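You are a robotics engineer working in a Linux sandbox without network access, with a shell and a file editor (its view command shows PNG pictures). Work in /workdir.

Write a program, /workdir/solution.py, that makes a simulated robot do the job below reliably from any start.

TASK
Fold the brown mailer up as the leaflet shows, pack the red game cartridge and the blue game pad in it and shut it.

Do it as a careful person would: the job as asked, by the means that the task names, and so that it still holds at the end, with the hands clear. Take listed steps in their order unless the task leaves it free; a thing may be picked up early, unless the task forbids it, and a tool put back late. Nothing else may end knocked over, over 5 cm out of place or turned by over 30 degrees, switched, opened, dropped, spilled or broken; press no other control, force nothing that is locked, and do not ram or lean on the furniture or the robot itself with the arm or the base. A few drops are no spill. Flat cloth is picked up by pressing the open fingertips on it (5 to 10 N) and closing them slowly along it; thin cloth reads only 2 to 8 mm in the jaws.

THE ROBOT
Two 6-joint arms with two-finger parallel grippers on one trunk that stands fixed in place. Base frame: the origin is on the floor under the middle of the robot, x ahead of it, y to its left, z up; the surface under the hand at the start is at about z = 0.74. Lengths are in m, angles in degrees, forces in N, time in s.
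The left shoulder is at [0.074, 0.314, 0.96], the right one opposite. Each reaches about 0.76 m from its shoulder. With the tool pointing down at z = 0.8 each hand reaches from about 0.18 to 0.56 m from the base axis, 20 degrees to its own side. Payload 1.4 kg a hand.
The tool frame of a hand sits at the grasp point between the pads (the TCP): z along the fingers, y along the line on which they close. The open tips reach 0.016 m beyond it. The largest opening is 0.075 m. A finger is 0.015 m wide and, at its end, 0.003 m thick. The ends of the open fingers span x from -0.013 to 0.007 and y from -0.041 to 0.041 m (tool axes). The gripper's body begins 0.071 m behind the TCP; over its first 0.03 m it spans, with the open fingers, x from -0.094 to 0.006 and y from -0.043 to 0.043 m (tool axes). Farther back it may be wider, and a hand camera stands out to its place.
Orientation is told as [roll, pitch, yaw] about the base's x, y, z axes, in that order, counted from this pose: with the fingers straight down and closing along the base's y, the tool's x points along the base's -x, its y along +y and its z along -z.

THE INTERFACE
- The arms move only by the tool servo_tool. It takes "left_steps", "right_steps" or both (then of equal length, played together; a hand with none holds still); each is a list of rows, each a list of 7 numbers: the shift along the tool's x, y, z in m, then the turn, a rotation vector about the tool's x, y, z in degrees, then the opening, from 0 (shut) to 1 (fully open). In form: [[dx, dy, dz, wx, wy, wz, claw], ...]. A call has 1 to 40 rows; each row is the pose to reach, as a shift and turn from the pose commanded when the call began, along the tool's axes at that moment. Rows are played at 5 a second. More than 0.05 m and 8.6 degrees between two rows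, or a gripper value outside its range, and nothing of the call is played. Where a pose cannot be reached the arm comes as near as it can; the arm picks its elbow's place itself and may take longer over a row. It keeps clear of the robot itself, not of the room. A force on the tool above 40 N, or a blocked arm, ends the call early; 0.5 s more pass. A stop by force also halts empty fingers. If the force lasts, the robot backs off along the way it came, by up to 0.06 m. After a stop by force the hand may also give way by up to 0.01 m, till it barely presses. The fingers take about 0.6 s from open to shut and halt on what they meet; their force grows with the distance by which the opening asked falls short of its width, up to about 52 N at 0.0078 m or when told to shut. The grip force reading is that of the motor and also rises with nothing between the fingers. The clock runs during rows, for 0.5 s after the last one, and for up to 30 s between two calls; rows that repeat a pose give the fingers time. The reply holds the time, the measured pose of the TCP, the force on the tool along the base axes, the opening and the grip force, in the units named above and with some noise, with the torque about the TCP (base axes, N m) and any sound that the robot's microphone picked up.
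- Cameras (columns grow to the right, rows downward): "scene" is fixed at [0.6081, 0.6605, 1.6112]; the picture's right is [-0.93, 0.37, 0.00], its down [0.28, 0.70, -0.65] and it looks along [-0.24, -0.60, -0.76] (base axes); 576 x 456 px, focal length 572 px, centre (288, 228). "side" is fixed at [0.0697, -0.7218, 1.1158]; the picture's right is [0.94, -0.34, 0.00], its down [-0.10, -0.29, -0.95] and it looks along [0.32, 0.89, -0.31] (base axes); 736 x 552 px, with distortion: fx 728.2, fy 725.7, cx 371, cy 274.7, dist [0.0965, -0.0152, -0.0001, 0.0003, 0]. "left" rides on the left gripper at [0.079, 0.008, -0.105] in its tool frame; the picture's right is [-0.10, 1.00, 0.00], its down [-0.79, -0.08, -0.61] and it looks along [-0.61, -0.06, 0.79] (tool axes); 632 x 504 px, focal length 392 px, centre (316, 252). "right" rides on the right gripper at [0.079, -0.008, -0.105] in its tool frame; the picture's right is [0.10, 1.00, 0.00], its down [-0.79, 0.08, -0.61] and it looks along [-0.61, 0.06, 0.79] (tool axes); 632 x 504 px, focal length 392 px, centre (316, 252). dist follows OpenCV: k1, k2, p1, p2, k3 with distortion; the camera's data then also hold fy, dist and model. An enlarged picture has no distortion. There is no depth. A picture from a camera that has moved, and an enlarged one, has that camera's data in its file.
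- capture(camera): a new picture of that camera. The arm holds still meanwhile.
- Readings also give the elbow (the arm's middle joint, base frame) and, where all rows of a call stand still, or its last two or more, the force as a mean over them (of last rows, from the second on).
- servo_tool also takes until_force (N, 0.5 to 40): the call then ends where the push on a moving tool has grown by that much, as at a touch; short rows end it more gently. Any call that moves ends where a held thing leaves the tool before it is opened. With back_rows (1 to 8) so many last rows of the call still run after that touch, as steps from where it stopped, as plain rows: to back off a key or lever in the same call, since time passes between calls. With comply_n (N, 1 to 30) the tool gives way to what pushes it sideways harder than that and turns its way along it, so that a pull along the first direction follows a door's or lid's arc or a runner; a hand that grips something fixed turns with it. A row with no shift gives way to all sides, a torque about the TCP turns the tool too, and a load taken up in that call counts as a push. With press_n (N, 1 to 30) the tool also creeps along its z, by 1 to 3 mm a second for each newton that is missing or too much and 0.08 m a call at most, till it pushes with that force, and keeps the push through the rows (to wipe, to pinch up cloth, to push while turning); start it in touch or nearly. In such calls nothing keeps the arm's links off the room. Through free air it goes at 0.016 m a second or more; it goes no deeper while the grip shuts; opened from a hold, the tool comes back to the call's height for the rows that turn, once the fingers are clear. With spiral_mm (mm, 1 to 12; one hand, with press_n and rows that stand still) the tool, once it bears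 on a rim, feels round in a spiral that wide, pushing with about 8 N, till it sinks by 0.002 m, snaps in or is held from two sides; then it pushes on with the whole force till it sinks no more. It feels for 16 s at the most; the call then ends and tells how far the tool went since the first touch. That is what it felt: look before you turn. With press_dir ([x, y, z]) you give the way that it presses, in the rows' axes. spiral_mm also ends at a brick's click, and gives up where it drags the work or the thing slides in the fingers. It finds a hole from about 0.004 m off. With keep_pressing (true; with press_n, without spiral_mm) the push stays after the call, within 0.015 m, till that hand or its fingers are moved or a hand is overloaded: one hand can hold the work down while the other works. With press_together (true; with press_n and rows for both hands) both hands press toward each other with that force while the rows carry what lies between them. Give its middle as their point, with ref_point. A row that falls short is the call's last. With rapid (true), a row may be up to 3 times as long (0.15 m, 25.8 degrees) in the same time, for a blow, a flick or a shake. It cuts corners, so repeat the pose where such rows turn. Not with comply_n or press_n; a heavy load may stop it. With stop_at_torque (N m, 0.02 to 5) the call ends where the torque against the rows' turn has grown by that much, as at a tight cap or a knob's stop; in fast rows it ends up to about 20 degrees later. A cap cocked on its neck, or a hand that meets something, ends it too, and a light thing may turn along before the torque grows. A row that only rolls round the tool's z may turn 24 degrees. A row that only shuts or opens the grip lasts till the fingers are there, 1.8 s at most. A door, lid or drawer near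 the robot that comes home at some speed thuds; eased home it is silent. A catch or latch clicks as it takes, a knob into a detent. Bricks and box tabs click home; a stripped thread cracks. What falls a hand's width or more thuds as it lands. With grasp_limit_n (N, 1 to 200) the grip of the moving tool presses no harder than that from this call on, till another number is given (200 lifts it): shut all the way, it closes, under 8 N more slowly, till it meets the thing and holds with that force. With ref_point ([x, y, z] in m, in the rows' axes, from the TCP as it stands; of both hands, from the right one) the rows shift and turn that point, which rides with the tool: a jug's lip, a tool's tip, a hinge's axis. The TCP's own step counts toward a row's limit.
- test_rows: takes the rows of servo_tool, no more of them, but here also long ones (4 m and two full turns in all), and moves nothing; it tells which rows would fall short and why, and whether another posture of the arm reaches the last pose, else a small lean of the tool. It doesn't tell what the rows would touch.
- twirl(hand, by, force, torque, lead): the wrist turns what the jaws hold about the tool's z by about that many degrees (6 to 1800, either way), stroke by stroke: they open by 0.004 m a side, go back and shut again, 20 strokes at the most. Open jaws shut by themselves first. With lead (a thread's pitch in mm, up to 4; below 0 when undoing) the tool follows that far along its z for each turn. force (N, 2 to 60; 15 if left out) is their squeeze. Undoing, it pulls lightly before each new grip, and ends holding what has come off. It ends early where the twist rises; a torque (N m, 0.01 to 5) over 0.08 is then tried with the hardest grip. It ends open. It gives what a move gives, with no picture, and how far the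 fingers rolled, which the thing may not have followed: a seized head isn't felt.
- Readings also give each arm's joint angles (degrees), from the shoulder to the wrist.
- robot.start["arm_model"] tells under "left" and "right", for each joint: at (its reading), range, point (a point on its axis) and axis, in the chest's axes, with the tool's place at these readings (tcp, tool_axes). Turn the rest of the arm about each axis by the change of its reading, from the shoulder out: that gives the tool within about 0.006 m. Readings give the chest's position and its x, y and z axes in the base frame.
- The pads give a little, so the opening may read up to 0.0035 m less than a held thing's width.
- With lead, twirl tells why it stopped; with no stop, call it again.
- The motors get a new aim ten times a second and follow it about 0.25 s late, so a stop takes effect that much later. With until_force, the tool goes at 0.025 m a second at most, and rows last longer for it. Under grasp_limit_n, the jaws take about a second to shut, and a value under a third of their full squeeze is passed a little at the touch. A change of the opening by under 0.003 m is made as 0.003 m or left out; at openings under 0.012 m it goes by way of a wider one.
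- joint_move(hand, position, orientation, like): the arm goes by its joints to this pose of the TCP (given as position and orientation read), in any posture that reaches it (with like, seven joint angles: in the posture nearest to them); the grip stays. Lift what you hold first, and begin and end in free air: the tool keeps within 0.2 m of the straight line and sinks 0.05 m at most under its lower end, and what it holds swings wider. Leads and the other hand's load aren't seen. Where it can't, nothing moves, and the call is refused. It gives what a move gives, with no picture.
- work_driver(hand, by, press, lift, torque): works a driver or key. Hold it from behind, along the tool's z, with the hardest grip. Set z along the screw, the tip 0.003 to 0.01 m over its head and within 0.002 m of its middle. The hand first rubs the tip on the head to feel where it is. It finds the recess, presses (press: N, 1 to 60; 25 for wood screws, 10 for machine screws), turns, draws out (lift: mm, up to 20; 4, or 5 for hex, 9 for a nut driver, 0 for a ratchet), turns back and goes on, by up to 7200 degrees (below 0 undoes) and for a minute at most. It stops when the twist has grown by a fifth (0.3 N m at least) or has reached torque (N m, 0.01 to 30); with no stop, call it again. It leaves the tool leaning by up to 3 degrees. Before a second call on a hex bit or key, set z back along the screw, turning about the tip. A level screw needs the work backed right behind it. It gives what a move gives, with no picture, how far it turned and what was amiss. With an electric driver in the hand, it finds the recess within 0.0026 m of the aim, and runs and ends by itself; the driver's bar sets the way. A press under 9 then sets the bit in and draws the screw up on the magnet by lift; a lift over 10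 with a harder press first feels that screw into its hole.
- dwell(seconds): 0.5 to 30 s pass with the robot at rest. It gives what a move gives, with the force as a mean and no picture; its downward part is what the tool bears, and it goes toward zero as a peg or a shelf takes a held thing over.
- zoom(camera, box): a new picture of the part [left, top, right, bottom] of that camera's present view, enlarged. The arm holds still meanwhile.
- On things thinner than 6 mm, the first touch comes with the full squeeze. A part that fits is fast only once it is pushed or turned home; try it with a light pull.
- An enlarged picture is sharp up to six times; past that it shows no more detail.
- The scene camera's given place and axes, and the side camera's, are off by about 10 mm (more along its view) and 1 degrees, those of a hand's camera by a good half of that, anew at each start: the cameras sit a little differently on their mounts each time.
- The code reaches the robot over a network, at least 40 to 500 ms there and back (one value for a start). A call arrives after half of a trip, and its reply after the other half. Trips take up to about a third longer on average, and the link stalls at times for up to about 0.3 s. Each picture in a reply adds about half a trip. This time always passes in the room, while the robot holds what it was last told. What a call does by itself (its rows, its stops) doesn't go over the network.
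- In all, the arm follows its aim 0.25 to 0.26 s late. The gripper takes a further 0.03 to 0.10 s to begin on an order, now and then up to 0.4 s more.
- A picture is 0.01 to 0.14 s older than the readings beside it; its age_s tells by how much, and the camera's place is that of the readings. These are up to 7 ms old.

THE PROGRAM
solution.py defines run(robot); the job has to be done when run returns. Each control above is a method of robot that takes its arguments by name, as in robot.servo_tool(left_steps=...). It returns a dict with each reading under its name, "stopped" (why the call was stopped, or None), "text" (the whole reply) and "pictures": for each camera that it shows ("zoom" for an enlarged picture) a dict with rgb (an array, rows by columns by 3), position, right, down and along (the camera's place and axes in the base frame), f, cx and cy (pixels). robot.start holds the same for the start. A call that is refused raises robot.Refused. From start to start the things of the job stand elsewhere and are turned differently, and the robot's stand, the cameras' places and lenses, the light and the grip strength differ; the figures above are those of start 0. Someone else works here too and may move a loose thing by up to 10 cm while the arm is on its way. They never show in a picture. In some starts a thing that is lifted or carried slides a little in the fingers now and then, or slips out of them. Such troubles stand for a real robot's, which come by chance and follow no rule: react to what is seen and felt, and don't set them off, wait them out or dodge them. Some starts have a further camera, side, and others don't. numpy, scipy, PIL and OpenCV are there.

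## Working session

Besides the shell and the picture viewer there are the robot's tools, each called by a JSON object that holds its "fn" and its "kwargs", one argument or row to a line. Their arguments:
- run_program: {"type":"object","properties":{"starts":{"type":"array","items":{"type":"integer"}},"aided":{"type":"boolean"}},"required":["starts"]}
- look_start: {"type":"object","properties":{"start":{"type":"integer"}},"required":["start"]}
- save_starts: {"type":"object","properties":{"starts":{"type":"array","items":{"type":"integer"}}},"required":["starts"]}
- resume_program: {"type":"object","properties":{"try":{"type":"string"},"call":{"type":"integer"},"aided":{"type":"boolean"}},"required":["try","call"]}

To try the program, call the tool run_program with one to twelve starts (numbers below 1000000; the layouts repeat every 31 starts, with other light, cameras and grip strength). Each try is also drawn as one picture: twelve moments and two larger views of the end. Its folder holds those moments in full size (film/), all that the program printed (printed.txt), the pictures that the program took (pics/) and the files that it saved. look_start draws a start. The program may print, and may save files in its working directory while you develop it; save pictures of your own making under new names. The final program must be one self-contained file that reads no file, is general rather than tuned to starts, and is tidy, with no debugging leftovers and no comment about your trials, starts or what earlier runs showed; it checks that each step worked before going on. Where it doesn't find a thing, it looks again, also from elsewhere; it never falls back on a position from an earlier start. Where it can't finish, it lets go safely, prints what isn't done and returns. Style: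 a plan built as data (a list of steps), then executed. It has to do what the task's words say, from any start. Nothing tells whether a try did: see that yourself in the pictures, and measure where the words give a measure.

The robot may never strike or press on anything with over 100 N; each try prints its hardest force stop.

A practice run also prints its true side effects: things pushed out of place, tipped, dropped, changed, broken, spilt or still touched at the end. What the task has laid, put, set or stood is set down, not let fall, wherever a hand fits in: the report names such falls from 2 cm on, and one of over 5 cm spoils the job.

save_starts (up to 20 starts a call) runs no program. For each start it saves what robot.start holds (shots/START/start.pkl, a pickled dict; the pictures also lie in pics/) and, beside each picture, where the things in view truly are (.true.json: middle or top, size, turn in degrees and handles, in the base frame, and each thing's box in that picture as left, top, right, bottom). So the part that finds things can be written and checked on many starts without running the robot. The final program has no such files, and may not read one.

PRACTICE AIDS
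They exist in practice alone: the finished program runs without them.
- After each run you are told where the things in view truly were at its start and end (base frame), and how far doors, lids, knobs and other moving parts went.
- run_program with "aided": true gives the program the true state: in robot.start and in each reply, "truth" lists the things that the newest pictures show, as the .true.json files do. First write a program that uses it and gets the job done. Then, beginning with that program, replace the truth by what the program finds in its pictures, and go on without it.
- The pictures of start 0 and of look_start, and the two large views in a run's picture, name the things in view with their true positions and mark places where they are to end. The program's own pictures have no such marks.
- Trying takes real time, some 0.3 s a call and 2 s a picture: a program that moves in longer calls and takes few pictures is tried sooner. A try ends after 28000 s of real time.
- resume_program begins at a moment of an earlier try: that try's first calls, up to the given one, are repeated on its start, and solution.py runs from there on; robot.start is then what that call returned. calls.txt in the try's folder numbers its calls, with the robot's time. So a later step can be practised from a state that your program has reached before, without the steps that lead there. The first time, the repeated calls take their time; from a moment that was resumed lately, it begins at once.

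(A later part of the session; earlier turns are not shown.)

{"fn": "run_program", "kwargs": {
  "starts": [222,195,196,198,199,200,201,202,203,204,205,206]
}}

```text
start 222: the program ran to its end; ended at 1059 s after 531 calls; force stops 0; side effects: none; picture: runs/087_start222/film.png
truly, at the start (base frame, m): brown mailer middle [0.294, -0.028, 0.741], turned -103.0 degrees; red game cartridge middle [0.41, 0.248, 0.748], turned -61.0 degrees; brown mailer inside top [0.298, -0.029, 0.743], turned -103.0 degrees; blue game pad middle [0.48, -0.279, 0.748], turned -91.0 degrees; brown mailer right inner wall middle [0.255, -0.2, 0.741], turned to -0.0 degrees (shut 90.0, open 0.0); brown mailer left inner wall middle [0.334, 0.144, 0.741], turned to -0.0 degrees (shut 90.0, open 0.0); folded yellow t-shirt middle [0.486, 0.725, 0.771], turned -89.0 degrees; folded yellow t-shirt middle [0.478, 0.717, 0.75], turned -91.0 degrees; brown mailer right wall top middle [0.262, -0.169, 0.741], turned to -0.0 degrees (shut 90.0, open 0.0); brown mailer left wall top middle [0.327, 0.113, 0.741], turned to -0.0 degrees (shut 90.0, open 0.0); brown mailer right outer wall middle [0.269, -0.138, 0.741], turned to -0.0 degrees (shut 90.0, open 0.0); brown mailer right back ear middle [0.346, -0.144, 0.741], turned to 0.0 degrees (shut 90.0, open 0.0); brown mailer left front ear middle [0.242, 0.088, 0.741], turned to -0.0 degrees (shut 90.0, open 0.0); brown mailer left outer wall middle [0.319, 0.082, 0.741], turned to -0.0 degrees (shut 90.0, open 0.0); brown mailer right lid wing middle [0.424, -0.153, 0.741], turned to 0.0 degrees (shut 90.0, open 0.0); brown mailer right front ear middle [0.197, -0.11, 0.741], turned to -0.0 degrees (shut 90.0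, open 0.0)
truly, at the end (base frame, m): brown mailer middle [0.401, 0.015, 0.741], turned -82.0 degrees; red game cartridge middle [0.412, 0.009, 0.751], turned -173.0 degrees; brown mailer inside top [0.405, 0.015, 0.743], turned -82.0 degrees; blue game pad middle [0.398, 0.014, 0.767], turned 8.0 degrees; brown mailer right wall top middle [0.412, -0.065, 0.799], turned to 90.8 degrees (shut 90.0, open 0.0); brown mailer right front ear middle [0.384, -0.068, 0.769], turned to 89.4 degrees (shut 90.0, open 0.0); brown mailer left wall top middle [0.39, 0.094, 0.8], turned to 82.6 degrees (shut 90.0, open 0.0); brown mailer right outer wall middle [0.412, -0.068, 0.771], turned to 89.5 degrees (shut 90.0, open 0.0); brown mailer left front ear middle [0.362, 0.09, 0.769], turned to 89.4 degrees (shut 90.0, open 0.0); brown mailer right inner wall middle [0.412, -0.061, 0.771], turned to 88.5 degrees (shut 90.0, open 0.0); brown mailer left outer wall middle [0.39, 0.098, 0.771], turned to 89.6 degrees (shut 90.0, open 0.0); brown mailer right lid wing middle [0.412, -0.053, 0.777], turned to 99.3 degrees (shut 90.0, open 0.0); brown mailer left inner wall middle [0.391, 0.091, 0.772], turned to 96.7 degrees (shut 90.0, open 0.0); brown mailer left lid wing middle [0.393, 0.085, 0.776], turned to 94.5 degrees (shut 90.0, open 0.0); brown mailer right back ear middle [0.439, -0.061, 0.769], turned to 89.4 degrees (shut 90.0, open 0.0); brown mailer left back ear middle [0.417, 0.098, 0.769], turned to 89.4 degrees (shut 90.0, open 0.0)
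truly, parts that move: brown mailer right inner wall turns from 90 (shut) to 0 (open) degrees: -0 at the start, -0.1 to 110.5 on the way, 88.5 at the end; brown mailer left inner wall turns from 90 (shut) to 0 (open) degrees: -0 at the start, -0 to 108.2 on the way, 96.7 at the end; brown mailer right wall top turns from 90 (shut) to 0 (open) degrees: -0 at the start, -0.1 to 99.3 on the way, 90.8 at the end; brown mailer left wall top turns from 90 (shut) to 0 (open) degrees: -0 at the start, -0 to 99.1 on the way, 82.6 at the end; brown mailer right outer wall turns from 90 (shut) to 0 (open) degrees: -0 at the start, -0 to 90.4 on the way, 89.5 at the end; brown mailer right back ear turns from 90 (shut) to 0 (open) degrees: 0 at the start, 0 to 148.7 on the way, 89.4 at the end; brown mailer left front ear turns from 90 (shut) to 0 (open) degrees: -0 at the start, -46.7 to 152.1 on the way, 89.4 at the end; brown mailer left outer wall turns from 90 (shut) to 0 (open) degrees: -0 at the start, -0 to 90.4 on the way, 89.6 at the end
clear the cartridge away: the red game cartridge is not in the fingers
The mailer is folded, packed and shut.

start 195: the program ran to its end; ended at 1266 s after 571 calls; force stops 0; side effects: none; picture: runs/087_start195/film.png
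truly, at the start (base frame, m): brown mailer middle [0.484, 0.06, 0.741], turned -160.0 degrees; red game cartridge middle [0.34, 0.315, 0.748], turned 34.0 degrees; brown mailer inside top [0.486, 0.056, 0.743], turned -160.0 degrees; blue game pad middle [0.467, -0.308, 0.748], turned -4.0 degrees; brown mailer right inner wall middle [0.318, 0.0, 0.741], turned to -0.0 degrees (shut 90.0, open 0.0); brown mailer right wall top middle [0.348, 0.011, 0.741], turned to -0.0 degrees (shut 90.0, open 0.0); brown mailer right back ear middle [0.415, -0.046, 0.741], turned to 0.0 degrees (shut 90.0, open 0.0); brown mailer right outer wall middle [0.379, 0.022, 0.741], turned to -0.0 degrees (shut 90.0, open 0.0); brown mailer right lid wing middle [0.449, -0.117, 0.741], turned to 0.0 degrees (shut 90.0, open 0.0); brown mailer right front ear middle [0.363, 0.098, 0.741], turned to -0.0 degrees (shut 90.0, open 0.0); brown mailer back wall middle [0.511, -0.014, 0.741], turned to -0.0 degrees (shut 90.0, open 0.0); brown mailer lid middle [0.536, -0.086, 0.741], turned to -0.0 degrees (shut 90.0, open 0.0); brown mailer tuck flap middle [0.561, -0.154, 0.741], turned to -0.0 degrees (shut 90.0, open 0.0); brown mailer front wall middle [0.458, 0.133, 0.741], turned to 0.0 degrees (shut 90.0, open 0.0); folded yellow t-shirt middle [0.536, 0.725, 0.771], turned -89.0 degrees; folded yellow t-shirt middle [0.528, 0.717, 0.75], turned -91.0 degrees
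truly, at the end (base frame, m): brown mailer middle [0.39, 0.01, 0.741], turned -85.0 degrees; red game cartridge middle [0.4, 0.004, 0.751], turned 5.0 degrees; brown mailer inside top [0.394, 0.01, 0.743], turned -85.0 degrees; blue game pad middle [0.389, 0.008, 0.767], turned 7.0 degrees; brown mailer left wall top middle [0.383, 0.089, 0.799], turned to 92.7 degrees (shut 90.0, open 0.0); brown mailer right wall top middle [0.398, -0.07, 0.8], turned to 87.0 degrees (shut 90.0, open 0.0); brown mailer right front ear middle [0.37, -0.073, 0.769], turned to 89.4 degrees (shut 90.0, open 0.0); brown mailer left front ear middle [0.355, 0.087, 0.769], turned to 89.4 degrees (shut 90.0, open 0.0); brown mailer left outer wall middle [0.382, 0.093, 0.771], turned to 89.5 degrees (shut 90.0, open 0.0); brown mailer right outer wall middle [0.398, -0.074, 0.771], turned to 89.5 degrees (shut 90.0, open 0.0); brown mailer left inner wall middle [0.383, 0.086, 0.771], turned to 86.6 degrees (shut 90.0, open 0.0); brown mailer right inner wall middle [0.398, -0.066, 0.772], turned to 92.3 degrees (shut 90.0, open 0.0); brown mailer left lid wing middle [0.385, 0.079, 0.776], turned to 95.9 degrees (shut 90.0, open 0.0); brown mailer left back ear middle [0.41, 0.092, 0.769], turned to 89.4 degrees (shut 90.0, open 0.0); brown mailer right lid wing middle [0.398, -0.061, 0.776], turned to 92.8 degrees (shut 90.0, open 0.0); brown mailer right back ear middle [0.425, -0.068, 0.769], turned to 89.4 degrees (shut 90.0, open 0.0)
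truly, parts that move: brown mailer right inner wall turns from 90 (shut) to 0 (open) degrees: -0 at the start, -0 to 108.9 on the way, 92.3 at the end; brown mailer right wall top turns from 90 (shut) to 0 (open) degrees: -0 at the start, -0 to 99.4 on the way, 87 at the end; brown mailer right back ear turns from 90 (shut) to 0 (open) degrees: 0 at the start, 0 to 141.3 on the way, 89.4 at the end; brown mailer right outer wall turns from 90 (shut) to 0 (open) degrees: -0 at the start, -0 to 90.4 on the way, 89.5 at the end; brown mailer right lid wing turns from 90 (shut) to 0 (open) degrees: 0 at the start, -0.1 to 157.5 on the way, 92.8 at the end; brown mailer right front ear turns from 90 (shut) to 0 (open) degrees: -0 at the start, -46 to 149.9 on the way, 89.4 at the end; brown mailer back wall turns from 90 (shut) to 0 (open) degrees: -0 at the start, -0.1 to 129.3 on the way, 91.2 at the end; brown mailer lid turns from 90 (shut) to 0 (open) degrees: -0 at the start, -5.6 to 91.5 on the way, 91.5 at the end
pack the cartridge: the red game cartridge is not in the fingers
pack the cartridge: the red game cartridge is not in the fingers
The mailer is folded, packed and shut.

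start 196: the program ran to its end; ended at 985 s after 488 calls; force stops 0; side effects: none; picture: runs/087_start196/film.png
truly, at the start (base frame, m): brown mailer middle [0.366, 0.061, 0.741], turned -113.0 degrees; red game cartridge middle [0.536, 0.424, 0.748], turned -152.0 degrees; brown mailer inside top [0.37, 0.059, 0.743], turned -113.0 degrees; blue game pad middle [0.47, -0.206, 0.748], turned -80.0 degrees; brown mailer right inner wall middle [0.297, -0.101, 0.741], turned to -0.0 degrees (shut 90.0, open 0.0); folded yellow t-shirt middle [0.536, 0.825, 0.771], turned -89.0 degrees; folded yellow t-shirt middle [0.528, 0.817, 0.75], turned -91.0 degrees; brown mailer right wall top middle [0.31, -0.072, 0.741], turned to -0.0 degrees (shut 90.0, open 0.0); brown mailer right back ear middle [0.397, -0.062, 0.741], turned to 0.0 degrees (shut 90.0, open 0.0); brown mailer right outer wall middle [0.322, -0.043, 0.741], turned to -0.0 degrees (shut 90.0, open 0.0); brown mailer right lid wing middle [0.472, -0.085, 0.741], turned to 0.0 degrees (shut 90.0, open 0.0); brown mailer left inner wall middle [0.435, 0.223, 0.741], turned to -0.0 degrees (shut 90.0, open 0.0); purple motor driver middle [0.498, -0.76, 0.751], turned -81.0 degrees; brown mailer left front ear middle [0.335, 0.184, 0.741], turned to -0.0 degrees (shut 90.0, open 0.0)
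truly, at the end (base frame, m): brown mailer middle [0.387, 0.006, 0.741], turned -86.0 degrees; red game cartridge middle [0.399, 0.001, 0.751], turned -175.0 degrees; brown mailer inside top [0.391, 0.006, 0.743], turned -86.0 degrees; blue game pad middle [0.387, 0.004, 0.767], turned 6.0 degrees; brown mailer right wall top middle [0.392, -0.075, 0.799], turned to 92.8 degrees (shut 90.0, open 0.0); brown mailer left wall top middle [0.382, 0.086, 0.8], turned to 88.9 degrees (shut 90.0, open 0.0); brown mailer right front ear middle [0.364, -0.076, 0.769], turned to 89.4 degrees (shut 90.0, open 0.0); brown mailer right outer wall middle [0.392, -0.078, 0.771], turned to 89.5 degrees (shut 90.0, open 0.0); brown mailer left front ear middle [0.354, 0.084, 0.769], turned to 89.4 degrees (shut 90.0, open 0.0); brown mailer left outer wall middle [0.382, 0.089, 0.771], turned to 89.5 degrees (shut 90.0, open 0.0); brown mailer right inner wall middle [0.392, -0.071, 0.771], turned to 86.5 degrees (shut 90.0, open 0.0); brown mailer right lid wing middle [0.393, -0.065, 0.776], turned to 93.8 degrees (shut 90.0, open 0.0); brown mailer left inner wall middle [0.382, 0.082, 0.771], turned to 90.4 degrees (shut 90.0, open 0.0); brown mailer left lid wing middle [0.384, 0.076, 0.776], turned to 95.2 degrees (shut 90.0, open 0.0); brown mailer right back ear middle [0.419, -0.073, 0.769], turned to 89.4 degrees (shut 90.0, open 0.0); brown mailer left back ear middle [0.409, 0.087, 0.769], turned to 89.4 degrees (shut 90.0, open 0.0)
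truly, parts that move: brown mailer right inner wall turns from 90 (shut) to 0 (open) degrees: -0 at the start, -0 to 110 on the way, 86.5 at the end; brown mailer right wall top turns from 90 (shut) to 0 (open) degrees: -0 at the start, -0 to 99.3 on the way, 92.8 at the end; brown mailer right back ear turns from 90 (shut) to 0 (open) degrees: 0 at the start, 0 to 139.4 on the way, 89.4 at the end; brown mailer right outer wall turns from 90 (shut) to 0 (open) degrees: -0 at the start, -0 to 90.4 on the way, 89.5 at the end; brown mailer right lid wing turns from 90 (shut) to 0 (open) degrees: 0 at the start, -0.1 to 159.2 on the way, 93.8 at the end; brown mailer left inner wall turns from 90 (shut) to 0 (open) degrees: -0 at the start, -0 to 107.3 on the way, 90.4 at the end; brown mailer left front ear turns from 90 (shut) to 0 (open) degrees: -0 at the start, -47.8 to 151.1 on the way, 89.4 at the end; brown mailer left wall top turns from 90 (shut) to 0 (open) degrees: -0 at the start, -0 to 99.3 on the way, 88.9 at the end
The mailer is folded, packed and shut.

start 198: the program ran to its end; ended at 1229 s after 497 calls; force stops 0; side effects: none; picture: runs/087_start198/film.png
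truly, at the start (base frame, m): brown mailer middle [0.408, -0.032, 0.741], turned -56.0 degrees; red game cartridge middle [0.471, 0.296, 0.748], turned -180.0 degrees; brown mailer inside top [0.411, -0.03, 0.743], turned -56.0 degrees; blue game pad middle [0.378, -0.27, 0.748], turned 61.0 degrees; brown mailer front wall middle [0.344, -0.076, 0.741], turned to 0.0 degrees (shut 90.0, open 0.0); brown mailer right front ear middle [0.402, -0.158, 0.741], turned to -0.0 degrees (shut 90.0, open 0.0); brown mailer left front ear middle [0.287, 0.009, 0.741], turned to -0.0 degrees (shut 90.0, open 0.0); brown mailer right outer wall middle [0.471, -0.125, 0.741], turned to -0.0 degrees (shut 90.0, open 0.0); brown mailer right wall top middle [0.489, -0.151, 0.741], turned to -0.0 degrees (shut 90.0, open 0.0); brown mailer right inner wall middle [0.507, -0.177, 0.741], turned to -0.0 degrees (shut 90.0, open 0.0); brown mailer left outer wall middle [0.344, 0.061, 0.741], turned to -0.0 degrees (shut 90.0, open 0.0); brown mailer back wall middle [0.472, 0.012, 0.741], turned to -0.0 degrees (shut 90.0, open 0.0); brown mailer left wall top middle [0.326, 0.088, 0.741], turned to -0.0 degrees (shut 90.0, open 0.0); brown mailer right back ear middle [0.528, -0.072, 0.741], turned to 0.0 degrees (shut 90.0, open 0.0); brown mailer left inner wall middle [0.308, 0.114, 0.741], turned to -0.0 degrees (shut 90.0, open 0.0); brown mailer left back ear middle [0.414, 0.095, 0.741], turned to 0.0 degrees (shut 90.0, open 0.0)
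truly, at the end (base frame, m): brown mailer middle [0.39, -0.005, 0.741], turned -89.0 degrees; red game cartridge middle [0.398, -0.011, 0.751], turned -179.0 degrees; brown mailer inside top [0.394, -0.004, 0.743], turned -89.0 degrees; blue game pad middle [0.387, -0.004, 0.767], turned -177.0 degrees; brown mailer left wall top middle [0.388, 0.076, 0.8], turned to 86.9 degrees (shut 90.0, open 0.0); brown mailer right wall top middle [0.392, -0.085, 0.799], turned to 92.0 degrees (shut 90.0, open 0.0); brown mailer right front ear middle [0.363, -0.085, 0.769], turned to 89.4 degrees (shut 90.0, open 0.0); brown mailer left front ear middle [0.359, 0.075, 0.769], turned to 89.4 degrees (shut 90.0, open 0.0); brown mailer left outer wall middle [0.387, 0.079, 0.771], turned to 89.5 degrees (shut 90.0, open 0.0); brown mailer right outer wall middle [0.392, -0.088, 0.771], turned to 89.5 degrees (shut 90.0, open 0.0); brown mailer left inner wall middle [0.388, 0.072, 0.772], turned to 92.4 degrees (shut 90.0, open 0.0); brown mailer right inner wall middle [0.392, -0.081, 0.771], turned to 87.3 degrees (shut 90.0, open 0.0); brown mailer left lid wing middle [0.389, 0.066, 0.776], turned to 94.0 degrees (shut 90.0, open 0.0); brown mailer right lid wing middle [0.393, -0.074, 0.776], turned to 96.3 degrees (shut 90.0, open 0.0); brown mailer left back ear middle [0.415, 0.076, 0.769], turned to 89.4 degrees (shut 90.0, open 0.0); brown mailer right back ear middle [0.419, -0.084, 0.769], turned to 89.4 degrees (shut 90.0, open 0.0)
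truly, parts that move: brown mailer front wall turns from 90 (shut) to 0 (open) degrees: 0 at the start, 0 to 152.9 on the way, 89.1 at the end; brown mailer right front ear turns from 90 (shut) to 0 (open) degrees: -0 at the start, -45.7 to 144.7 on the way, 89.4 at the end; brown mailer left front ear turns from 90 (shut) to 0 (open) degrees: -0 at the start, -45.7 to 155.8 on the way, 89.4 at the end; brown mailer right outer wall turns from 90 (shut) to 0 (open) degrees: -0 at the start, -0 to 90.4 on the way, 89.5 at the end; brown mailer right wall top turns from 90 (shut) to 0 (open) degrees: -0 at the start, -0 to 99.4 on the way, 92 at the end; brown mailer right inner wall turns from 90 (shut) to 0 (open) degrees: -0 at the start, -0 to 110.8 on the way, 87.3 at the end; brown mailer left outer wall turns from 90 (shut) to 0 (open) degrees: -0 at the start, -1.7 to 90.4 on the way, 89.5 at the end; brown mailer back wall turns from 90 (shut) to 0 (open) degrees: -0 at the start, -0.1 to 129.1 on the way, 91.3 at the end
pack the cartridge: the red game cartridge is not in the fingers
The mailer is folded, packed and shut.

start 199: the program ran to its end; ended at 1325 s after 549 calls; force stops 0; side effects: none; picture: runs/087_start199/film.png
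truly, at the start (base frame, m): brown mailer middle [0.485, 0.096, 0.741], turned -84.0 degrees; red game cartridge middle [0.525, 0.375, 0.748], turned -49.0 degrees; brown mailer inside top [0.489, 0.097, 0.743], turned -84.0 degrees; blue game pad middle [0.413, -0.267, 0.748], turned 118.0 degrees; brown mailer right front ear middle [0.42, -0.013, 0.741], turned to -0.0 degrees (shut 90.0, open 0.0); brown mailer front wall middle [0.408, 0.088, 0.741], turned to 0.0 degrees (shut 90.0, open 0.0); brown mailer right wall top middle [0.5, -0.048, 0.741], turned to -0.0 degrees (shut 90.0, open 0.0); brown mailer right outer wall middle [0.497, -0.016, 0.741], turned to -0.0 degrees (shut 90.0, open 0.0); brown mailer right inner wall middle [0.504, -0.079, 0.741], turned to -0.0 degrees (shut 90.0, open 0.0); brown mailer left front ear middle [0.399, 0.189, 0.741], turned to -0.0 degrees (shut 90.0, open 0.0); brown mailer right back ear middle [0.572, 0.004, 0.741], turned to 0.0 degrees (shut 90.0, open 0.0); brown mailer left inner wall middle [0.467, 0.271, 0.741], turned to -0.0 degrees (shut 90.0, open 0.0); brown mailer left outer wall middle [0.473, 0.208, 0.741], turned to -0.0 degrees (shut 90.0, open 0.0); brown mailer back wall middle [0.563, 0.104, 0.741], turned to -0.0 degrees (shut 90.0, open 0.0); brown mailer left wall top middle [0.47, 0.24, 0.741], turned to -0.0 degrees (shut 90.0, open 0.0)
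truly, at the end (base frame, m): brown mailer middle [0.387, 0.003, 0.741], turned -91.0 degrees; red game cartridge middle [0.397, -0.005, 0.751], turned 179.0 degrees; brown mailer inside top [0.391, 0.003, 0.743], turned -91.0 degrees; blue game pad middle [0.386, 0.003, 0.767], turned -180.0 degrees; brown mailer left wall top middle [0.388, 0.083, 0.8], turned to 80.5 degrees (shut 90.0, open 0.0); brown mailer left front ear middle [0.36, 0.084, 0.769], turned to 89.4 degrees (shut 90.0, open 0.0); brown mailer left outer wall middle [0.388, 0.087, 0.771], turned to 89.6 degrees (shut 90.0, open 0.0); brown mailer right wall top middle [0.385, -0.077, 0.799], turned to 92.8 degrees (shut 90.0, open 0.0); brown mailer left inner wall middle [0.388, 0.08, 0.772], turned to 98.7 degrees (shut 90.0, open 0.0); brown mailer left lid wing middle [0.389, 0.073, 0.776], turned to 95.0 degrees (shut 90.0, open 0.0); brown mailer right front ear middle [0.357, -0.076, 0.769], turned to 89.4 degrees (shut 90.0, open 0.0); brown mailer right outer wall middle [0.385, -0.08, 0.771], turned to 89.5 degrees (shut 90.0, open 0.0); brown mailer left back ear middle [0.415, 0.083, 0.769], turned to 89.4 degrees (shut 90.0, open 0.0); brown mailer right inner wall middle [0.385, -0.073, 0.771], turned to 86.5 degrees (shut 90.0, open 0.0); brown mailer right lid wing middle [0.387, -0.066, 0.776], turned to 98.5 degrees (shut 90.0, open 0.0); brown mailer right back ear middle [0.412, -0.077, 0.769], turned to 89.4 degrees (shut 90.0, open 0.0)
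truly, parts that move: brown mailer right front ear turns from 90 (shut) to 0 (open) degrees: -0 at the start, -47 to 150.5 on the way, 89.4 at the end; brown mailer front wall turns from 90 (shut) to 0 (open) degrees: 0 at the start, -0.1 to 153.3 on the way, 89.1 at the end; brown mailer right wall top turns from 90 (shut) to 0 (open) degrees: -0 at the start, -0 to 99.5 on the way, 92.8 at the end; brown mailer right outer wall turns from 90 (shut) to 0 (open) degrees: -0 at the start, -0 to 90.4 on the way, 89.5 at the end; brown mailer right inner wall turns from 90 (shut) to 0 (open) degrees: -0 at the start, -0 to 106.5 on the way, 86.5 at the end; brown mailer left front ear turns from 90 (shut) to 0 (open) degrees: -0 at the start, -47 to 151.2 on the way, 89.4 at the end; brown mailer right back ear turns from 90 (shut) to 0 (open) degrees: 0 at the start, 0 to 141.6 on the way, 89.4 at the end; brown mailer left inner wall turns from 90 (shut) to 0 (open) degrees: -0 at the start, -0 to 110.2 on the way, 98.7 at the end
pack the cartridge: the red game cartridge is not in the fingers
The mailer is folded, packed and shut.

start 200: the program ran to its end; ended at 1083 s after 493 calls; force stops 0; side effects: none; picture: runs/087_start200/film.png
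truly, at the start (base frame, m): brown mailer middle [0.462, -0.084, 0.741], turned 61.0 degrees; red game cartridge middle [0.561, 0.222, 0.748], turned 108.0 degrees; brown mailer inside top [0.459, -0.082, 0.743], turned 61.0 degrees; blue game pad middle [0.631, -0.135, 0.748], turned -43.0 degrees; brown mailer left back ear middle [0.346, -0.135, 0.741], turned to 0.0 degrees (shut 90.0, open 0.0); brown mailer left lid wing middle [0.282, -0.09, 0.741], turned to 0.0 degrees (shut 90.0, open 0.0); brown mailer left wall top middle [0.392, -0.211, 0.741], turned to -0.0 degrees (shut 90.0, open 0.0); brown mailer left inner wall middle [0.377, -0.238, 0.741], turned to -0.0 degrees (shut 90.0, open 0.0); brown mailer left outer wall middle [0.408, -0.182, 0.741], turned to -0.0 degrees (shut 90.0, open 0.0); brown mailer back wall middle [0.394, -0.046, 0.741], turned to -0.0 degrees (shut 90.0, open 0.0); brown mailer lid middle [0.327, -0.009, 0.741], turned to -0.0 degrees (shut 90.0, open 0.0); brown mailer tuck flap middle [0.264, 0.026, 0.741], turned to -0.0 degrees (shut 90.0, open 0.0); brown mailer left front ear middle [0.48, -0.21, 0.741], turned to -0.0 degrees (shut 90.0, open 0.0); brown mailer front wall middle [0.53, -0.122, 0.741], turned to 0.0 degrees (shut 90.0, open 0.0); brown mailer right lid wing middle [0.372, 0.072, 0.741], turned to 0.0 degrees (shut 90.0, open 0.0); brown mailer right back ear middle [0.444, 0.042, 0.741], turned to 0.0 degrees (shut 90.0, open 0.0)
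truly, at the end (base frame, m): brown mailer middle [0.395, -0.003, 0.741], turned -89.0 degrees; red game cartridge middle [0.405, -0.006, 0.751], turned 1.0 degrees; brown mailer inside top [0.399, -0.003, 0.743], turned -89.0 degrees; blue game pad middle [0.396, -0.001, 0.767], turned 3.0 degrees; brown mailer left wall top middle [0.393, 0.078, 0.799], turned to 90.9 degrees (shut 90.0, open 0.0); brown mailer right wall top middle [0.397, -0.083, 0.8], turned to 89.3 degrees (shut 90.0, open 0.0); brown mailer left front ear middle [0.365, 0.077, 0.769], turned to 89.4 degrees (shut 90.0, open 0.0); brown mailer left outer wall middle [0.393, 0.081, 0.771], turned to 89.5 degrees (shut 90.0, open 0.0); brown mailer right front ear middle [0.369, -0.083, 0.769], turned to 89.4 degrees (shut 90.0, open 0.0); brown mailer right outer wall middle [0.397, -0.086, 0.771], turned to 89.5 degrees (shut 90.0, open 0.0); brown mailer left inner wall middle [0.393, 0.074, 0.771], turned to 88.4 degrees (shut 90.0, open 0.0); brown mailer left lid wing middle [0.395, 0.067, 0.776], turned to 96.9 degrees (shut 90.0, open 0.0); brown mailer right inner wall middle [0.397, -0.079, 0.771], turned to 90.0 degrees (shut 90.0, open 0.0); brown mailer left back ear middle [0.42, 0.078, 0.769], turned to 89.4 degrees (shut 90.0, open 0.0); brown mailer right lid wing middle [0.398, -0.073, 0.776], turned to 94.2 degrees (shut 90.0, open 0.0); brown mailer right back ear middle [0.424, -0.082, 0.769], turned to 89.4 degrees (shut 90.0, open 0.0)
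truly, parts that move: brown mailer left back ear turns from 90 (shut) to 0 (open) degrees: 0 at the start, -10.2 to 140.5 on the way, 89.4 at the end; brown mailer left lid wing turns from 90 (shut) to 0 (open) degrees: 0 at the start, 0 to 165 on the way, 96.9 at the end; brown mailer left wall top turns from 90 (shut) to 0 (open) degrees: -0 at the start, -0 to 99.2 on the way, 90.9 at the end; brown mailer left inner wall turns from 90 (shut) to 0 (open) degrees: -0 at the start, -0 to 109.5 on the way, 88.4 at the end; brown mailer left outer wall turns from 90 (shut) to 0 (open) degrees: -0 at the start, -1.6 to 90.4 on the way, 89.5 at the end; brown mailer back wall turns from 90 (shut) to 0 (open) degrees: -0 at the start, -0.1 to 129.6 on the way, 91.3 at the end; brown mailer lid turns from 90 (shut) to 0 (open) degrees: -0 at the start, -5.9 to 91.5 on the way, 91.5 at the end; brown mailer tuck flap turns from 90 (shut) to 0 (open) degrees: -0 at the start, -0 to 124.2 on the way, 88.1 at the end
The mailer is folded, packed and shut.

start 201: the program ran to its end; ended at 1108 s after 525 calls; force stops 1, the hardest at 40 N; side effects: none; picture: runs/087_start201/film.png
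truly, at the start (base frame, m): brown mailer middle [0.458, 0.041, 0.741], turned -47.0 degrees; red game cartridge middle [0.392, 0.278, 0.748], turned -147.0 degrees; brown mailer inside top [0.461, 0.043, 0.743], turned -47.0 degrees; blue game pad middle [0.337, -0.155, 0.748], turned 176.0 degrees; brown mailer front wall middle [0.402, -0.013, 0.741], turned to 0.0 degrees (shut 90.0, open 0.0); brown mailer left inner wall middle [0.337, 0.169, 0.741], turned to -0.0 degrees (shut 90.0, open 0.0); brown mailer right front ear middle [0.472, -0.085, 0.741], turned to -0.0 degrees (shut 90.0, open 0.0); brown mailer left wall top middle [0.359, 0.146, 0.741], turned to -0.0 degrees (shut 90.0, open 0.0); brown mailer left front ear middle [0.333, 0.062, 0.741], turned to -0.0 degrees (shut 90.0, open 0.0); brown mailer left outer wall middle [0.381, 0.122, 0.741], turned to -0.0 degrees (shut 90.0, open 0.0); brown mailer left back ear middle [0.444, 0.167, 0.741], turned to 0.0 degrees (shut 90.0, open 0.0); brown mailer right outer wall middle [0.536, -0.041, 0.741], turned to -0.0 degrees (shut 90.0, open 0.0); brown mailer right wall top middle [0.558, -0.065, 0.741], turned to -0.0 degrees (shut 90.0, open 0.0); brown mailer right inner wall middle [0.579, -0.088, 0.741], turned to -0.0 degrees (shut 90.0, open 0.0); brown mailer left lid wing middle [0.507, 0.214, 0.741], turned to 0.0 degrees (shut 90.0, open 0.0); brown mailer back wall middle [0.515, 0.094, 0.741], turned to -0.0 degrees (shut 90.0, open 0.0)
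truly, at the end (base frame, m): brown mailer middle [0.397, 0.002, 0.741], turned -89.0 degrees; red game cartridge middle [0.407, -0.002, 0.751], turned 180.0 degrees; brown mailer inside top [0.401, 0.002, 0.743], turned -89.0 degrees; blue game pad middle [0.396, 0.003, 0.767], turned -178.0 degrees; brown mailer left wall top middle [0.396, 0.082, 0.799], turned to 92.6 degrees (shut 90.0, open 0.0); brown mailer left front ear middle [0.368, 0.082, 0.769], turned to 89.4 degrees (shut 90.0, open 0.0); brown mailer left outer wall middle [0.396, 0.086, 0.771], turned to 89.5 degrees (shut 90.0, open 0.0); brown mailer right wall top middle [0.398, -0.078, 0.8], turned to 86.4 degrees (shut 90.0, open 0.0); brown mailer left inner wall middle [0.396, 0.079, 0.771], turned to 86.7 degrees (shut 90.0, open 0.0); brown mailer left lid wing middle [0.397, 0.073, 0.776], turned to 94.8 degrees (shut 90.0, open 0.0); brown mailer left back ear middle [0.423, 0.083, 0.769], turned to 89.4 degrees (shut 90.0, open 0.0); brown mailer right front ear middle [0.369, -0.078, 0.769], turned to 89.4 degrees (shut 90.0, open 0.0); brown mailer right outer wall middle [0.398, -0.081, 0.771], turned to 89.5 degrees (shut 90.0, open 0.0); brown mailer right inner wall middle [0.398, -0.074, 0.772], turned to 92.9 degrees (shut 90.0, open 0.0); brown mailer right lid wing middle [0.399, -0.067, 0.776], turned to 96.6 degrees (shut 90.0, open 0.0); brown mailer right back ear middle [0.425, -0.078, 0.769], turned to 89.4 degrees (shut 90.0, open 0.0)
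truly, parts that move: brown mailer front wall turns from 90 (shut) to 0 (open) degrees: 0 at the start, 0 to 152.9 on the way, 89.1 at the end; brown mailer left inner wall turns from 90 (shut) to 0 (open) degrees: -0 at the start, -0 to 102 on the way, 86.7 at the end; brown mailer right front ear turns from 90 (shut) to 0 (open) degrees: -0 at the start, -45.6 to 139.1 on the way, 89.4 at the end; brown mailer left wall top turns from 90 (shut) to 0 (open) degrees: -0 at the start, -0 to 98.9 on the way, 92.6 at the end; brown mailer left front ear turns from 90 (shut) to 0 (open) degrees: -0 at the start, -45.6 to 157.5 on the way, 89.4 at the end; brown mailer left outer wall turns from 90 (shut) to 0 (open) degrees: -0 at the start, -0 to 90.1 on the way, 89.5 at the end; brown mailer left back ear turns from 90 (shut) to 0 (open) degrees: 0 at the start, -10.8 to 152.1 on the way, 89.4 at the end; brown mailer right outer wall turns from 90 (shut) to 0 (open) degrees: -0 at the start, -0 to 90.4 on the way, 89.5 at the end
lay the blank across: stopped in row 22 (left hand): the force on the tool passed its limit at 40 N (the readings are from after the stop)
pack the cartridge: the red game cartridge is not in the fingers
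The mailer is folded, packed and shut.

start 202: the program ran to its end; ended at 1082 s after 480 calls; force stops 0; side effects: none; picture: runs/087_start202/film.png
truly, at the start (base frame, m): brown mailer middle [0.404, 0.109, 0.741], turned 165.0 degrees; red game cartridge middle [0.362, 0.393, 0.748], turned 32.0 degrees; brown mailer inside top [0.403, 0.105, 0.743], turned 165.0 degrees; blue game pad middle [0.325, -0.186, 0.748], turned 12.0 degrees; brown mailer right lid wing middle [0.273, -0.016, 0.741], turned to 0.0 degrees (shut 90.0, open 0.0); brown mailer tuck flap middle [0.344, -0.11, 0.741], turned to -0.0 degrees (shut 90.0, open 0.0); brown mailer lid middle [0.363, -0.04, 0.741], turned to -0.0 degrees (shut 90.0, open 0.0); brown mailer right back ear middle [0.286, 0.062, 0.741], turned to 0.0 degrees (shut 90.0, open 0.0); brown mailer back wall middle [0.383, 0.033, 0.741], turned to -0.0 degrees (shut 90.0, open 0.0); brown mailer left lid wing middle [0.453, -0.065, 0.741], turned to 0.0 degrees (shut 90.0, open 0.0); brown mailer right outer wall middle [0.295, 0.138, 0.741], turned to -0.0 degrees (shut 90.0, open 0.0); brown mailer right wall top middle [0.264, 0.147, 0.741], turned to -0.0 degrees (shut 90.0, open 0.0); brown mailer right inner wall middle [0.234, 0.155, 0.741], turned to -0.0 degrees (shut 90.0, open 0.0); brown mailer left back ear middle [0.481, 0.008, 0.741], turned to 0.0 degrees (shut 90.0, open 0.0); brown mailer right front ear middle [0.326, 0.209, 0.741], turned to -0.0 degrees (shut 90.0, open 0.0); brown mailer left outer wall middle [0.512, 0.079, 0.741], turned to -0.0 degrees (shut 90.0, open 0.0)
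truly, at the end (base frame, m): brown mailer middle [0.394, 0.007, 0.741], turned -87.0 degrees; red game cartridge middle [0.405, 0.003, 0.751], turned 2.0 degrees; brown mailer inside top [0.398, 0.007, 0.743], turned -87.0 degrees; blue game pad middle [0.393, 0.008, 0.767], turned 5.0 degrees; brown mailer right wall top middle [0.399, -0.074, 0.799], turned to 91.3 degrees (shut 90.0, open 0.0); brown mailer left wall top middle [0.39, 0.087, 0.8], turned to 87.2 degrees (shut 90.0, open 0.0); brown mailer right front ear middle [0.371, -0.075, 0.769], turned to 89.4 degrees (shut 90.0, open 0.0); brown mailer left front ear middle [0.362, 0.085, 0.769], turned to 89.4 degrees (shut 90.0, open 0.0); brown mailer right outer wall middle [0.399, -0.077, 0.771], turned to 89.5 degrees (shut 90.0, open 0.0); brown mailer left outer wall middle [0.39, 0.09, 0.771], turned to 89.5 degrees (shut 90.0, open 0.0); brown mailer right inner wall middle [0.399, -0.07, 0.771], turned to 88.0 degrees (shut 90.0, open 0.0); brown mailer left inner wall middle [0.39, 0.083, 0.772], turned to 92.0 degrees (shut 90.0, open 0.0); brown mailer right lid wing middle [0.4, -0.064, 0.776], turned to 92.1 degrees (shut 90.0, open 0.0); brown mailer left lid wing middle [0.392, 0.076, 0.776], turned to 96.8 degrees (shut 90.0, open 0.0); brown mailer left back ear middle [0.417, 0.088, 0.769], turned to 89.4 degrees (shut 90.0, open 0.0); brown mailer right back ear middle [0.426, -0.072, 0.769], turned to 89.4 degrees (shut 90.0, open 0.0)
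truly, parts that move: brown mailer right lid wing turns from 90 (shut) to 0 (open) degrees: 0 at the start, 0 to 156.3 on the way, 92.1 at the end; brown mailer tuck flap turns from 90 (shut) to 0 (open) degrees: -0 at the start, -0 to 127.7 on the way, 88.1 at the end; brown mailer lid turns from 90 (shut) to 0 (open) degrees: -0 at the start, -6.5 to 91.5 on the way, 91.5 at the end; brown mailer right back ear turns from 90 (shut) to 0 (open) degrees: 0 at the start, 0 to 142 on the way, 89.4 at the end; brown mailer back wall turns from 90 (shut) to 0 (open) degrees: -0 at the start, -0.1 to 129.7 on the way, 91.3 at the end; brown mailer left lid wing turns from 90 (shut) to 0 (open) degrees: 0 at the start, 0 to 165.3 on the way, 96.8 at the end; brown mailer right outer wall turns from 90 (shut) to 0 (open) degrees: -0 at the start, -0 to 90.4 on the way, 89.5 at the end; brown mailer right wall top turns from 90 (shut) to 0 (open) degrees: -0 at the start, -0.1 to 99.3 on the way, 91.3 at the end
The mailer is folded, packed and shut.

start 203: the program ran to its end; ended at 1028 s after 479 calls; force stops 0; side effects: none; picture: runs/087_start203/film.png
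truly, at the start (base frame, m): brown mailer middle [0.48, 0.122, 0.741], turned 126.0 degrees; red game cartridge middle [0.401, 0.415, 0.748], turned 176.0 degrees; brown mailer inside top [0.477, 0.119, 0.743], turned 126.0 degrees; blue game pad middle [0.527, -0.273, 0.748], turned 3.0 degrees; brown mailer right back ear middle [0.359, 0.159, 0.741], turned to 0.0 degrees (shut 90.0, open 0.0); brown mailer right wall top middle [0.395, 0.239, 0.741], turned to -0.0 degrees (shut 90.0, open 0.0); brown mailer right inner wall middle [0.377, 0.265, 0.741], turned to -0.0 degrees (shut 90.0, open 0.0); brown mailer right outer wall middle [0.414, 0.213, 0.741], turned to -0.0 degrees (shut 90.0, open 0.0); brown mailer right lid wing middle [0.3, 0.107, 0.741], turned to 0.0 degrees (shut 90.0, open 0.0); brown mailer back wall middle [0.417, 0.076, 0.741], turned to -0.0 degrees (shut 90.0, open 0.0); brown mailer right front ear middle [0.483, 0.248, 0.741], turned to -0.0 degrees (shut 90.0, open 0.0); brown mailer lid middle [0.355, 0.031, 0.741], turned to -0.0 degrees (shut 90.0, open 0.0); brown mailer front wall middle [0.543, 0.167, 0.741], turned to 0.0 degrees (shut 90.0, open 0.0); brown mailer tuck flap middle [0.296, -0.011, 0.741], turned to -0.0 degrees (shut 90.0, open 0.0); brown mailer left back ear middle [0.477, -0.005, 0.741], turned to 0.0 degrees (shut 90.0, open 0.0); brown mailer left lid wing middle [0.409, -0.044, 0.741], turned to 0.0 degrees (shut 90.0, open 0.0)
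truly, at the end (base frame, m): brown mailer middle [0.394, 0.006, 0.741], turned -85.0 degrees; red game cartridge middle [0.405, -0.001, 0.751], turned 5.0 degrees; brown mailer inside top [0.398, 0.007, 0.743], turned -85.0 degrees; blue game pad middle [0.393, 0.007, 0.767], turned -173.0 degrees; brown mailer left wall top middle [0.387, 0.086, 0.799], turned to 90.5 degrees (shut 90.0, open 0.0); brown mailer right wall top middle [0.401, -0.074, 0.799], turned to 92.8 degrees (shut 90.0, open 0.0); brown mailer right front ear middle [0.373, -0.076, 0.769], turned to 89.4 degrees (shut 90.0, open 0.0); brown mailer left front ear middle [0.359, 0.083, 0.769], turned to 89.4 degrees (shut 90.0, open 0.0); brown mailer left outer wall middle [0.387, 0.089, 0.771], turned to 89.5 degrees (shut 90.0, open 0.0); brown mailer right outer wall middle [0.402, -0.077, 0.771], turned to 89.5 degrees (shut 90.0, open 0.0); brown mailer left inner wall middle [0.387, 0.082, 0.771], turned to 88.8 degrees (shut 90.0, open 0.0); brown mailer right inner wall middle [0.401, -0.07, 0.771], turned to 86.5 degrees (shut 90.0, open 0.0); brown mailer left lid wing middle [0.389, 0.076, 0.776], turned to 96.5 degrees (shut 90.0, open 0.0); brown mailer right lid wing middle [0.402, -0.064, 0.776], turned to 93.5 degrees (shut 90.0, open 0.0); brown mailer left back ear middle [0.414, 0.088, 0.769], turned to 89.4 degrees (shut 90.0, open 0.0); brown mailer right back ear middle [0.428, -0.071, 0.769], turned to 89.4 degrees (shut 90.0, open 0.0)
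truly, parts that move: brown mailer right back ear turns from 90 (shut) to 0 (open) degrees: 0 at the start, 0 to 142.3 on the way, 89.4 at the end; brown mailer right wall top turns from 90 (shut) to 0 (open) degrees: -0 at the start, -0.1 to 99.1 on the way, 92.8 at the end; brown mailer right inner wall turns from 90 (shut) to 0 (open) degrees: -0 at the start, -0.1 to 110.3 on the way, 86.5 at the end; brown mailer right outer wall turns from 90 (shut) to 0 (open) degrees: -0 at the start, -1.4 to 90.3 on the way, 89.5 at the end; brown mailer right lid wing turns from 90 (shut) to 0 (open) degrees: 0 at the start, 0 to 158.8 on the way, 93.5 at the end; brown mailer back wall turns from 90 (shut) to 0 (open) degrees: -0 at the start, -0 to 128.9 on the way, 91.3 at the end; brown mailer right front ear turns from 90 (shut) to 0 (open) degrees: -0 at the start, -46.7 to 149.8 on the way, 89.4 at the end; brown mailer lid turns from 90 (shut) to 0 (open) degrees: -0 at the start, -5.9 to 91.5 on the way, 91.5 at the end
The mailer is folded, packed and shut.

start 204: the program ran to its end; ended at 1137 s after 501 calls; force stops 0; side effects: none; picture: runs/087_start204/film.png
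truly, at the start (base frame, m): brown mailer middle [0.394, 0.001, 0.741], turned -91.0 degrees; red game cartridge middle [0.526, 0.338, 0.748], turned 53.0 degrees; brown mailer inside top [0.398, 0.001, 0.743], turned -91.0 degrees; blue game pad middle [0.473, -0.292, 0.748], turned 65.0 degrees; brown mailer right front ear middle [0.317, -0.1, 0.741], turned to -0.0 degrees (shut 90.0, open 0.0); brown mailer left front ear middle [0.319, 0.103, 0.741], turned to -0.0 degrees (shut 90.0, open 0.0); brown mailer right outer wall middle [0.393, -0.112, 0.741], turned to -0.0 degrees (shut 90.0, open 0.0); brown mailer right wall top middle [0.393, -0.144, 0.741], turned to -0.0 degrees (shut 90.0, open 0.0); brown mailer left wall top middle [0.396, 0.145, 0.741], turned to -0.0 degrees (shut 90.0, open 0.0); brown mailer left outer wall middle [0.395, 0.113, 0.741], turned to -0.0 degrees (shut 90.0, open 0.0); brown mailer front wall middle [0.317, 0.001, 0.741], turned to 0.0 degrees (shut 90.0, open 0.0); brown mailer left inner wall middle [0.396, 0.177, 0.741], turned to -0.0 degrees (shut 90.0, open 0.0); brown mailer right inner wall middle [0.392, -0.176, 0.741], turned to -0.0 degrees (shut 90.0, open 0.0); brown mailer right back ear middle [0.47, -0.101, 0.741], turned to 0.0 degrees (shut 90.0, open 0.0); brown mailer left back ear middle [0.472, 0.101, 0.741], turned to 0.0 degrees (shut 90.0, open 0.0); brown mailer back wall middle [0.472, 0.0, 0.741], turned to -0.0 degrees (shut 90.0, open 0.0)
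truly, at the end (base frame, m): brown mailer middle [0.385, -0.005, 0.741], turned -90.0 degrees; red game cartridge middle [0.395, -0.011, 0.751], turned 0.0 degrees; brown mailer inside top [0.389, -0.005, 0.743], turned -90.0 degrees; blue game pad middle [0.384, -0.002, 0.767], turned -180.0 degrees; brown mailer right wall top middle [0.385, -0.085, 0.8], turned to 89.9 degrees (shut 90.0, open 0.0); brown mailer left wall top middle [0.385, 0.076, 0.799], turned to 92.0 degrees (shut 90.0, open 0.0); brown mailer right front ear middle [0.356, -0.085, 0.769], turned to 89.4 degrees (shut 90.0, open 0.0); brown mailer left front ear middle [0.357, 0.076, 0.769], turned to 89.4 degrees (shut 90.0, open 0.0); brown mailer right outer wall middle [0.385, -0.088, 0.771], turned to 89.5 degrees (shut 90.0, open 0.0); brown mailer left outer wall middle [0.385, 0.079, 0.771], turned to 89.5 degrees (shut 90.0, open 0.0); brown mailer right inner wall middle [0.385, -0.081, 0.771], turned to 89.4 degrees (shut 90.0, open 0.0); brown mailer left inner wall middle [0.385, 0.072, 0.771], turned to 87.2 degrees (shut 90.0, open 0.0); brown mailer right lid wing middle [0.386, -0.074, 0.776], turned to 96.0 degrees (shut 90.0, open 0.0); brown mailer left lid wing middle [0.386, 0.066, 0.776], turned to 93.4 degrees (shut 90.0, open 0.0); brown mailer right back ear middle [0.412, -0.085, 0.769], turned to 89.4 degrees (shut 90.0, open 0.0); brown mailer left back ear middle [0.412, 0.076, 0.769], turned to 89.4 degrees (shut 90.0, open 0.0)
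truly, parts that move: brown mailer right front ear turns from 90 (shut) to 0 (open) degrees: -0 at the start, -46.5 to 147.7 on the way, 89.4 at the end; brown mailer left front ear turns from 90 (shut) to 0 (open) degrees: -0 at the start, -46.5 to 146.3 on the way, 89.4 at the end; brown mailer right outer wall turns from 90 (shut) to 0 (open) degrees: -0 at the start, -0.2 to 90.4 on the way, 89.5 at the end; brown mailer right wall top turns from 90 (shut) to 0 (open) degrees: -0 at the start, -0 to 99.2 on the way, 89.9 at the end; brown mailer left wall top turns from 90 (shut) to 0 (open) degrees: -0 at the start, -0 to 99.2 on the way, 92 at the end; brown mailer left outer wall turns from 90 (shut) to 0 (open) degrees: -0 at the start, -0 to 90.4 on the way, 89.5 at the end; brown mailer front wall turns from 90 (shut) to 0 (open) degrees: 0 at the start, 0 to 153.1 on the way, 89.1 at the end; brown mailer left inner wall turns from 90 (shut) to 0 (open) degrees: -0 at the start, -0 to 109.8 on the way, 87.2 at the end
The mailer is folded, packed and shut.

start 205: the program ran to its end; ended at 1144 s after 490 calls; force stops 0; side effects: none; picture: runs/087_start205/film.png
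truly, at the start (base frame, m): brown mailer middle [0.414, -0.121, 0.741], turned 15.0 degrees; red game cartridge middle [0.396, 0.212, 0.748], turned -127.0 degrees; brown mailer inside top [0.413, -0.117, 0.743], turned 15.0 degrees; blue game pad middle [0.356, -0.405, 0.748], turned 168.0 degrees; brown mailer left front ear middle [0.336, -0.221, 0.741], turned to -0.0 degrees (shut 90.0, open 0.0); brown mailer tuck flap middle [0.355, 0.099, 0.741], turned to -0.0 degrees (shut 90.0, open 0.0); brown mailer lid middle [0.374, 0.029, 0.741], turned to -0.0 degrees (shut 90.0, open 0.0); brown mailer left lid wing middle [0.284, 0.005, 0.741], turned to 0.0 degrees (shut 90.0, open 0.0); brown mailer left wall top middle [0.274, -0.158, 0.741], turned to -0.0 degrees (shut 90.0, open 0.0); brown mailer left inner wall middle [0.243, -0.166, 0.741], turned to -0.0 degrees (shut 90.0, open 0.0); brown mailer left outer wall middle [0.305, -0.15, 0.741], turned to -0.0 degrees (shut 90.0, open 0.0); brown mailer back wall middle [0.394, -0.045, 0.741], turned to -0.0 degrees (shut 90.0, open 0.0); brown mailer left back ear middle [0.296, -0.073, 0.741], turned to 0.0 degrees (shut 90.0, open 0.0); brown mailer right lid wing middle [0.464, 0.052, 0.741], turned to 0.0 degrees (shut 90.0, open 0.0); brown mailer front wall middle [0.434, -0.196, 0.741], turned to 0.0 degrees (shut 90.0, open 0.0); brown mailer right back ear middle [0.492, -0.021, 0.741], turned to 0.0 degrees (shut 90.0, open 0.0)
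truly, at the end (base frame, m): brown mailer middle [0.382, -0.008, 0.741], turned -86.0 degrees; red game cartridge middle [0.391, -0.014, 0.751], turned -176.0 degrees; brown mailer inside top [0.386, -0.008, 0.743], turned -86.0 degrees; blue game pad middle [0.379, -0.004, 0.767], turned 5.0 degrees; brown mailer right wall top middle [0.387, -0.088, 0.799], turned to 92.3 degrees (shut 90.0, open 0.0); brown mailer right front ear middle [0.359, -0.09, 0.769], turned to 89.4 degrees (shut 90.0, open 0.0); brown mailer left wall top middle [0.377, 0.072, 0.799], turned to 91.8 degrees (shut 90.0, open 0.0); brown mailer right outer wall middle [0.387, -0.091, 0.771], turned to 89.5 degrees (shut 90.0, open 0.0); brown mailer left front ear middle [0.349, 0.07, 0.769], turned to 89.4 degrees (shut 90.0, open 0.0); brown mailer right inner wall middle [0.387, -0.084, 0.771], turned to 87.0 degrees (shut 90.0, open 0.0); brown mailer left outer wall middle [0.376, 0.076, 0.771], turned to 89.5 degrees (shut 90.0, open 0.0); brown mailer right lid wing middle [0.388, -0.079, 0.776], turned to 92.9 degrees (shut 90.0, open 0.0); brown mailer left inner wall middle [0.377, 0.068, 0.771], turned to 87.5 degrees (shut 90.0, open 0.0); brown mailer right back ear middle [0.414, -0.086, 0.769], turned to 89.4 degrees (shut 90.0, open 0.0); brown mailer left lid wing middle [0.379, 0.061, 0.776], turned to 98.4 degrees (shut 90.0, open 0.0); brown mailer left back ear middle [0.404, 0.074, 0.769], turned to 89.4 degrees (shut 90.0, open 0.0)
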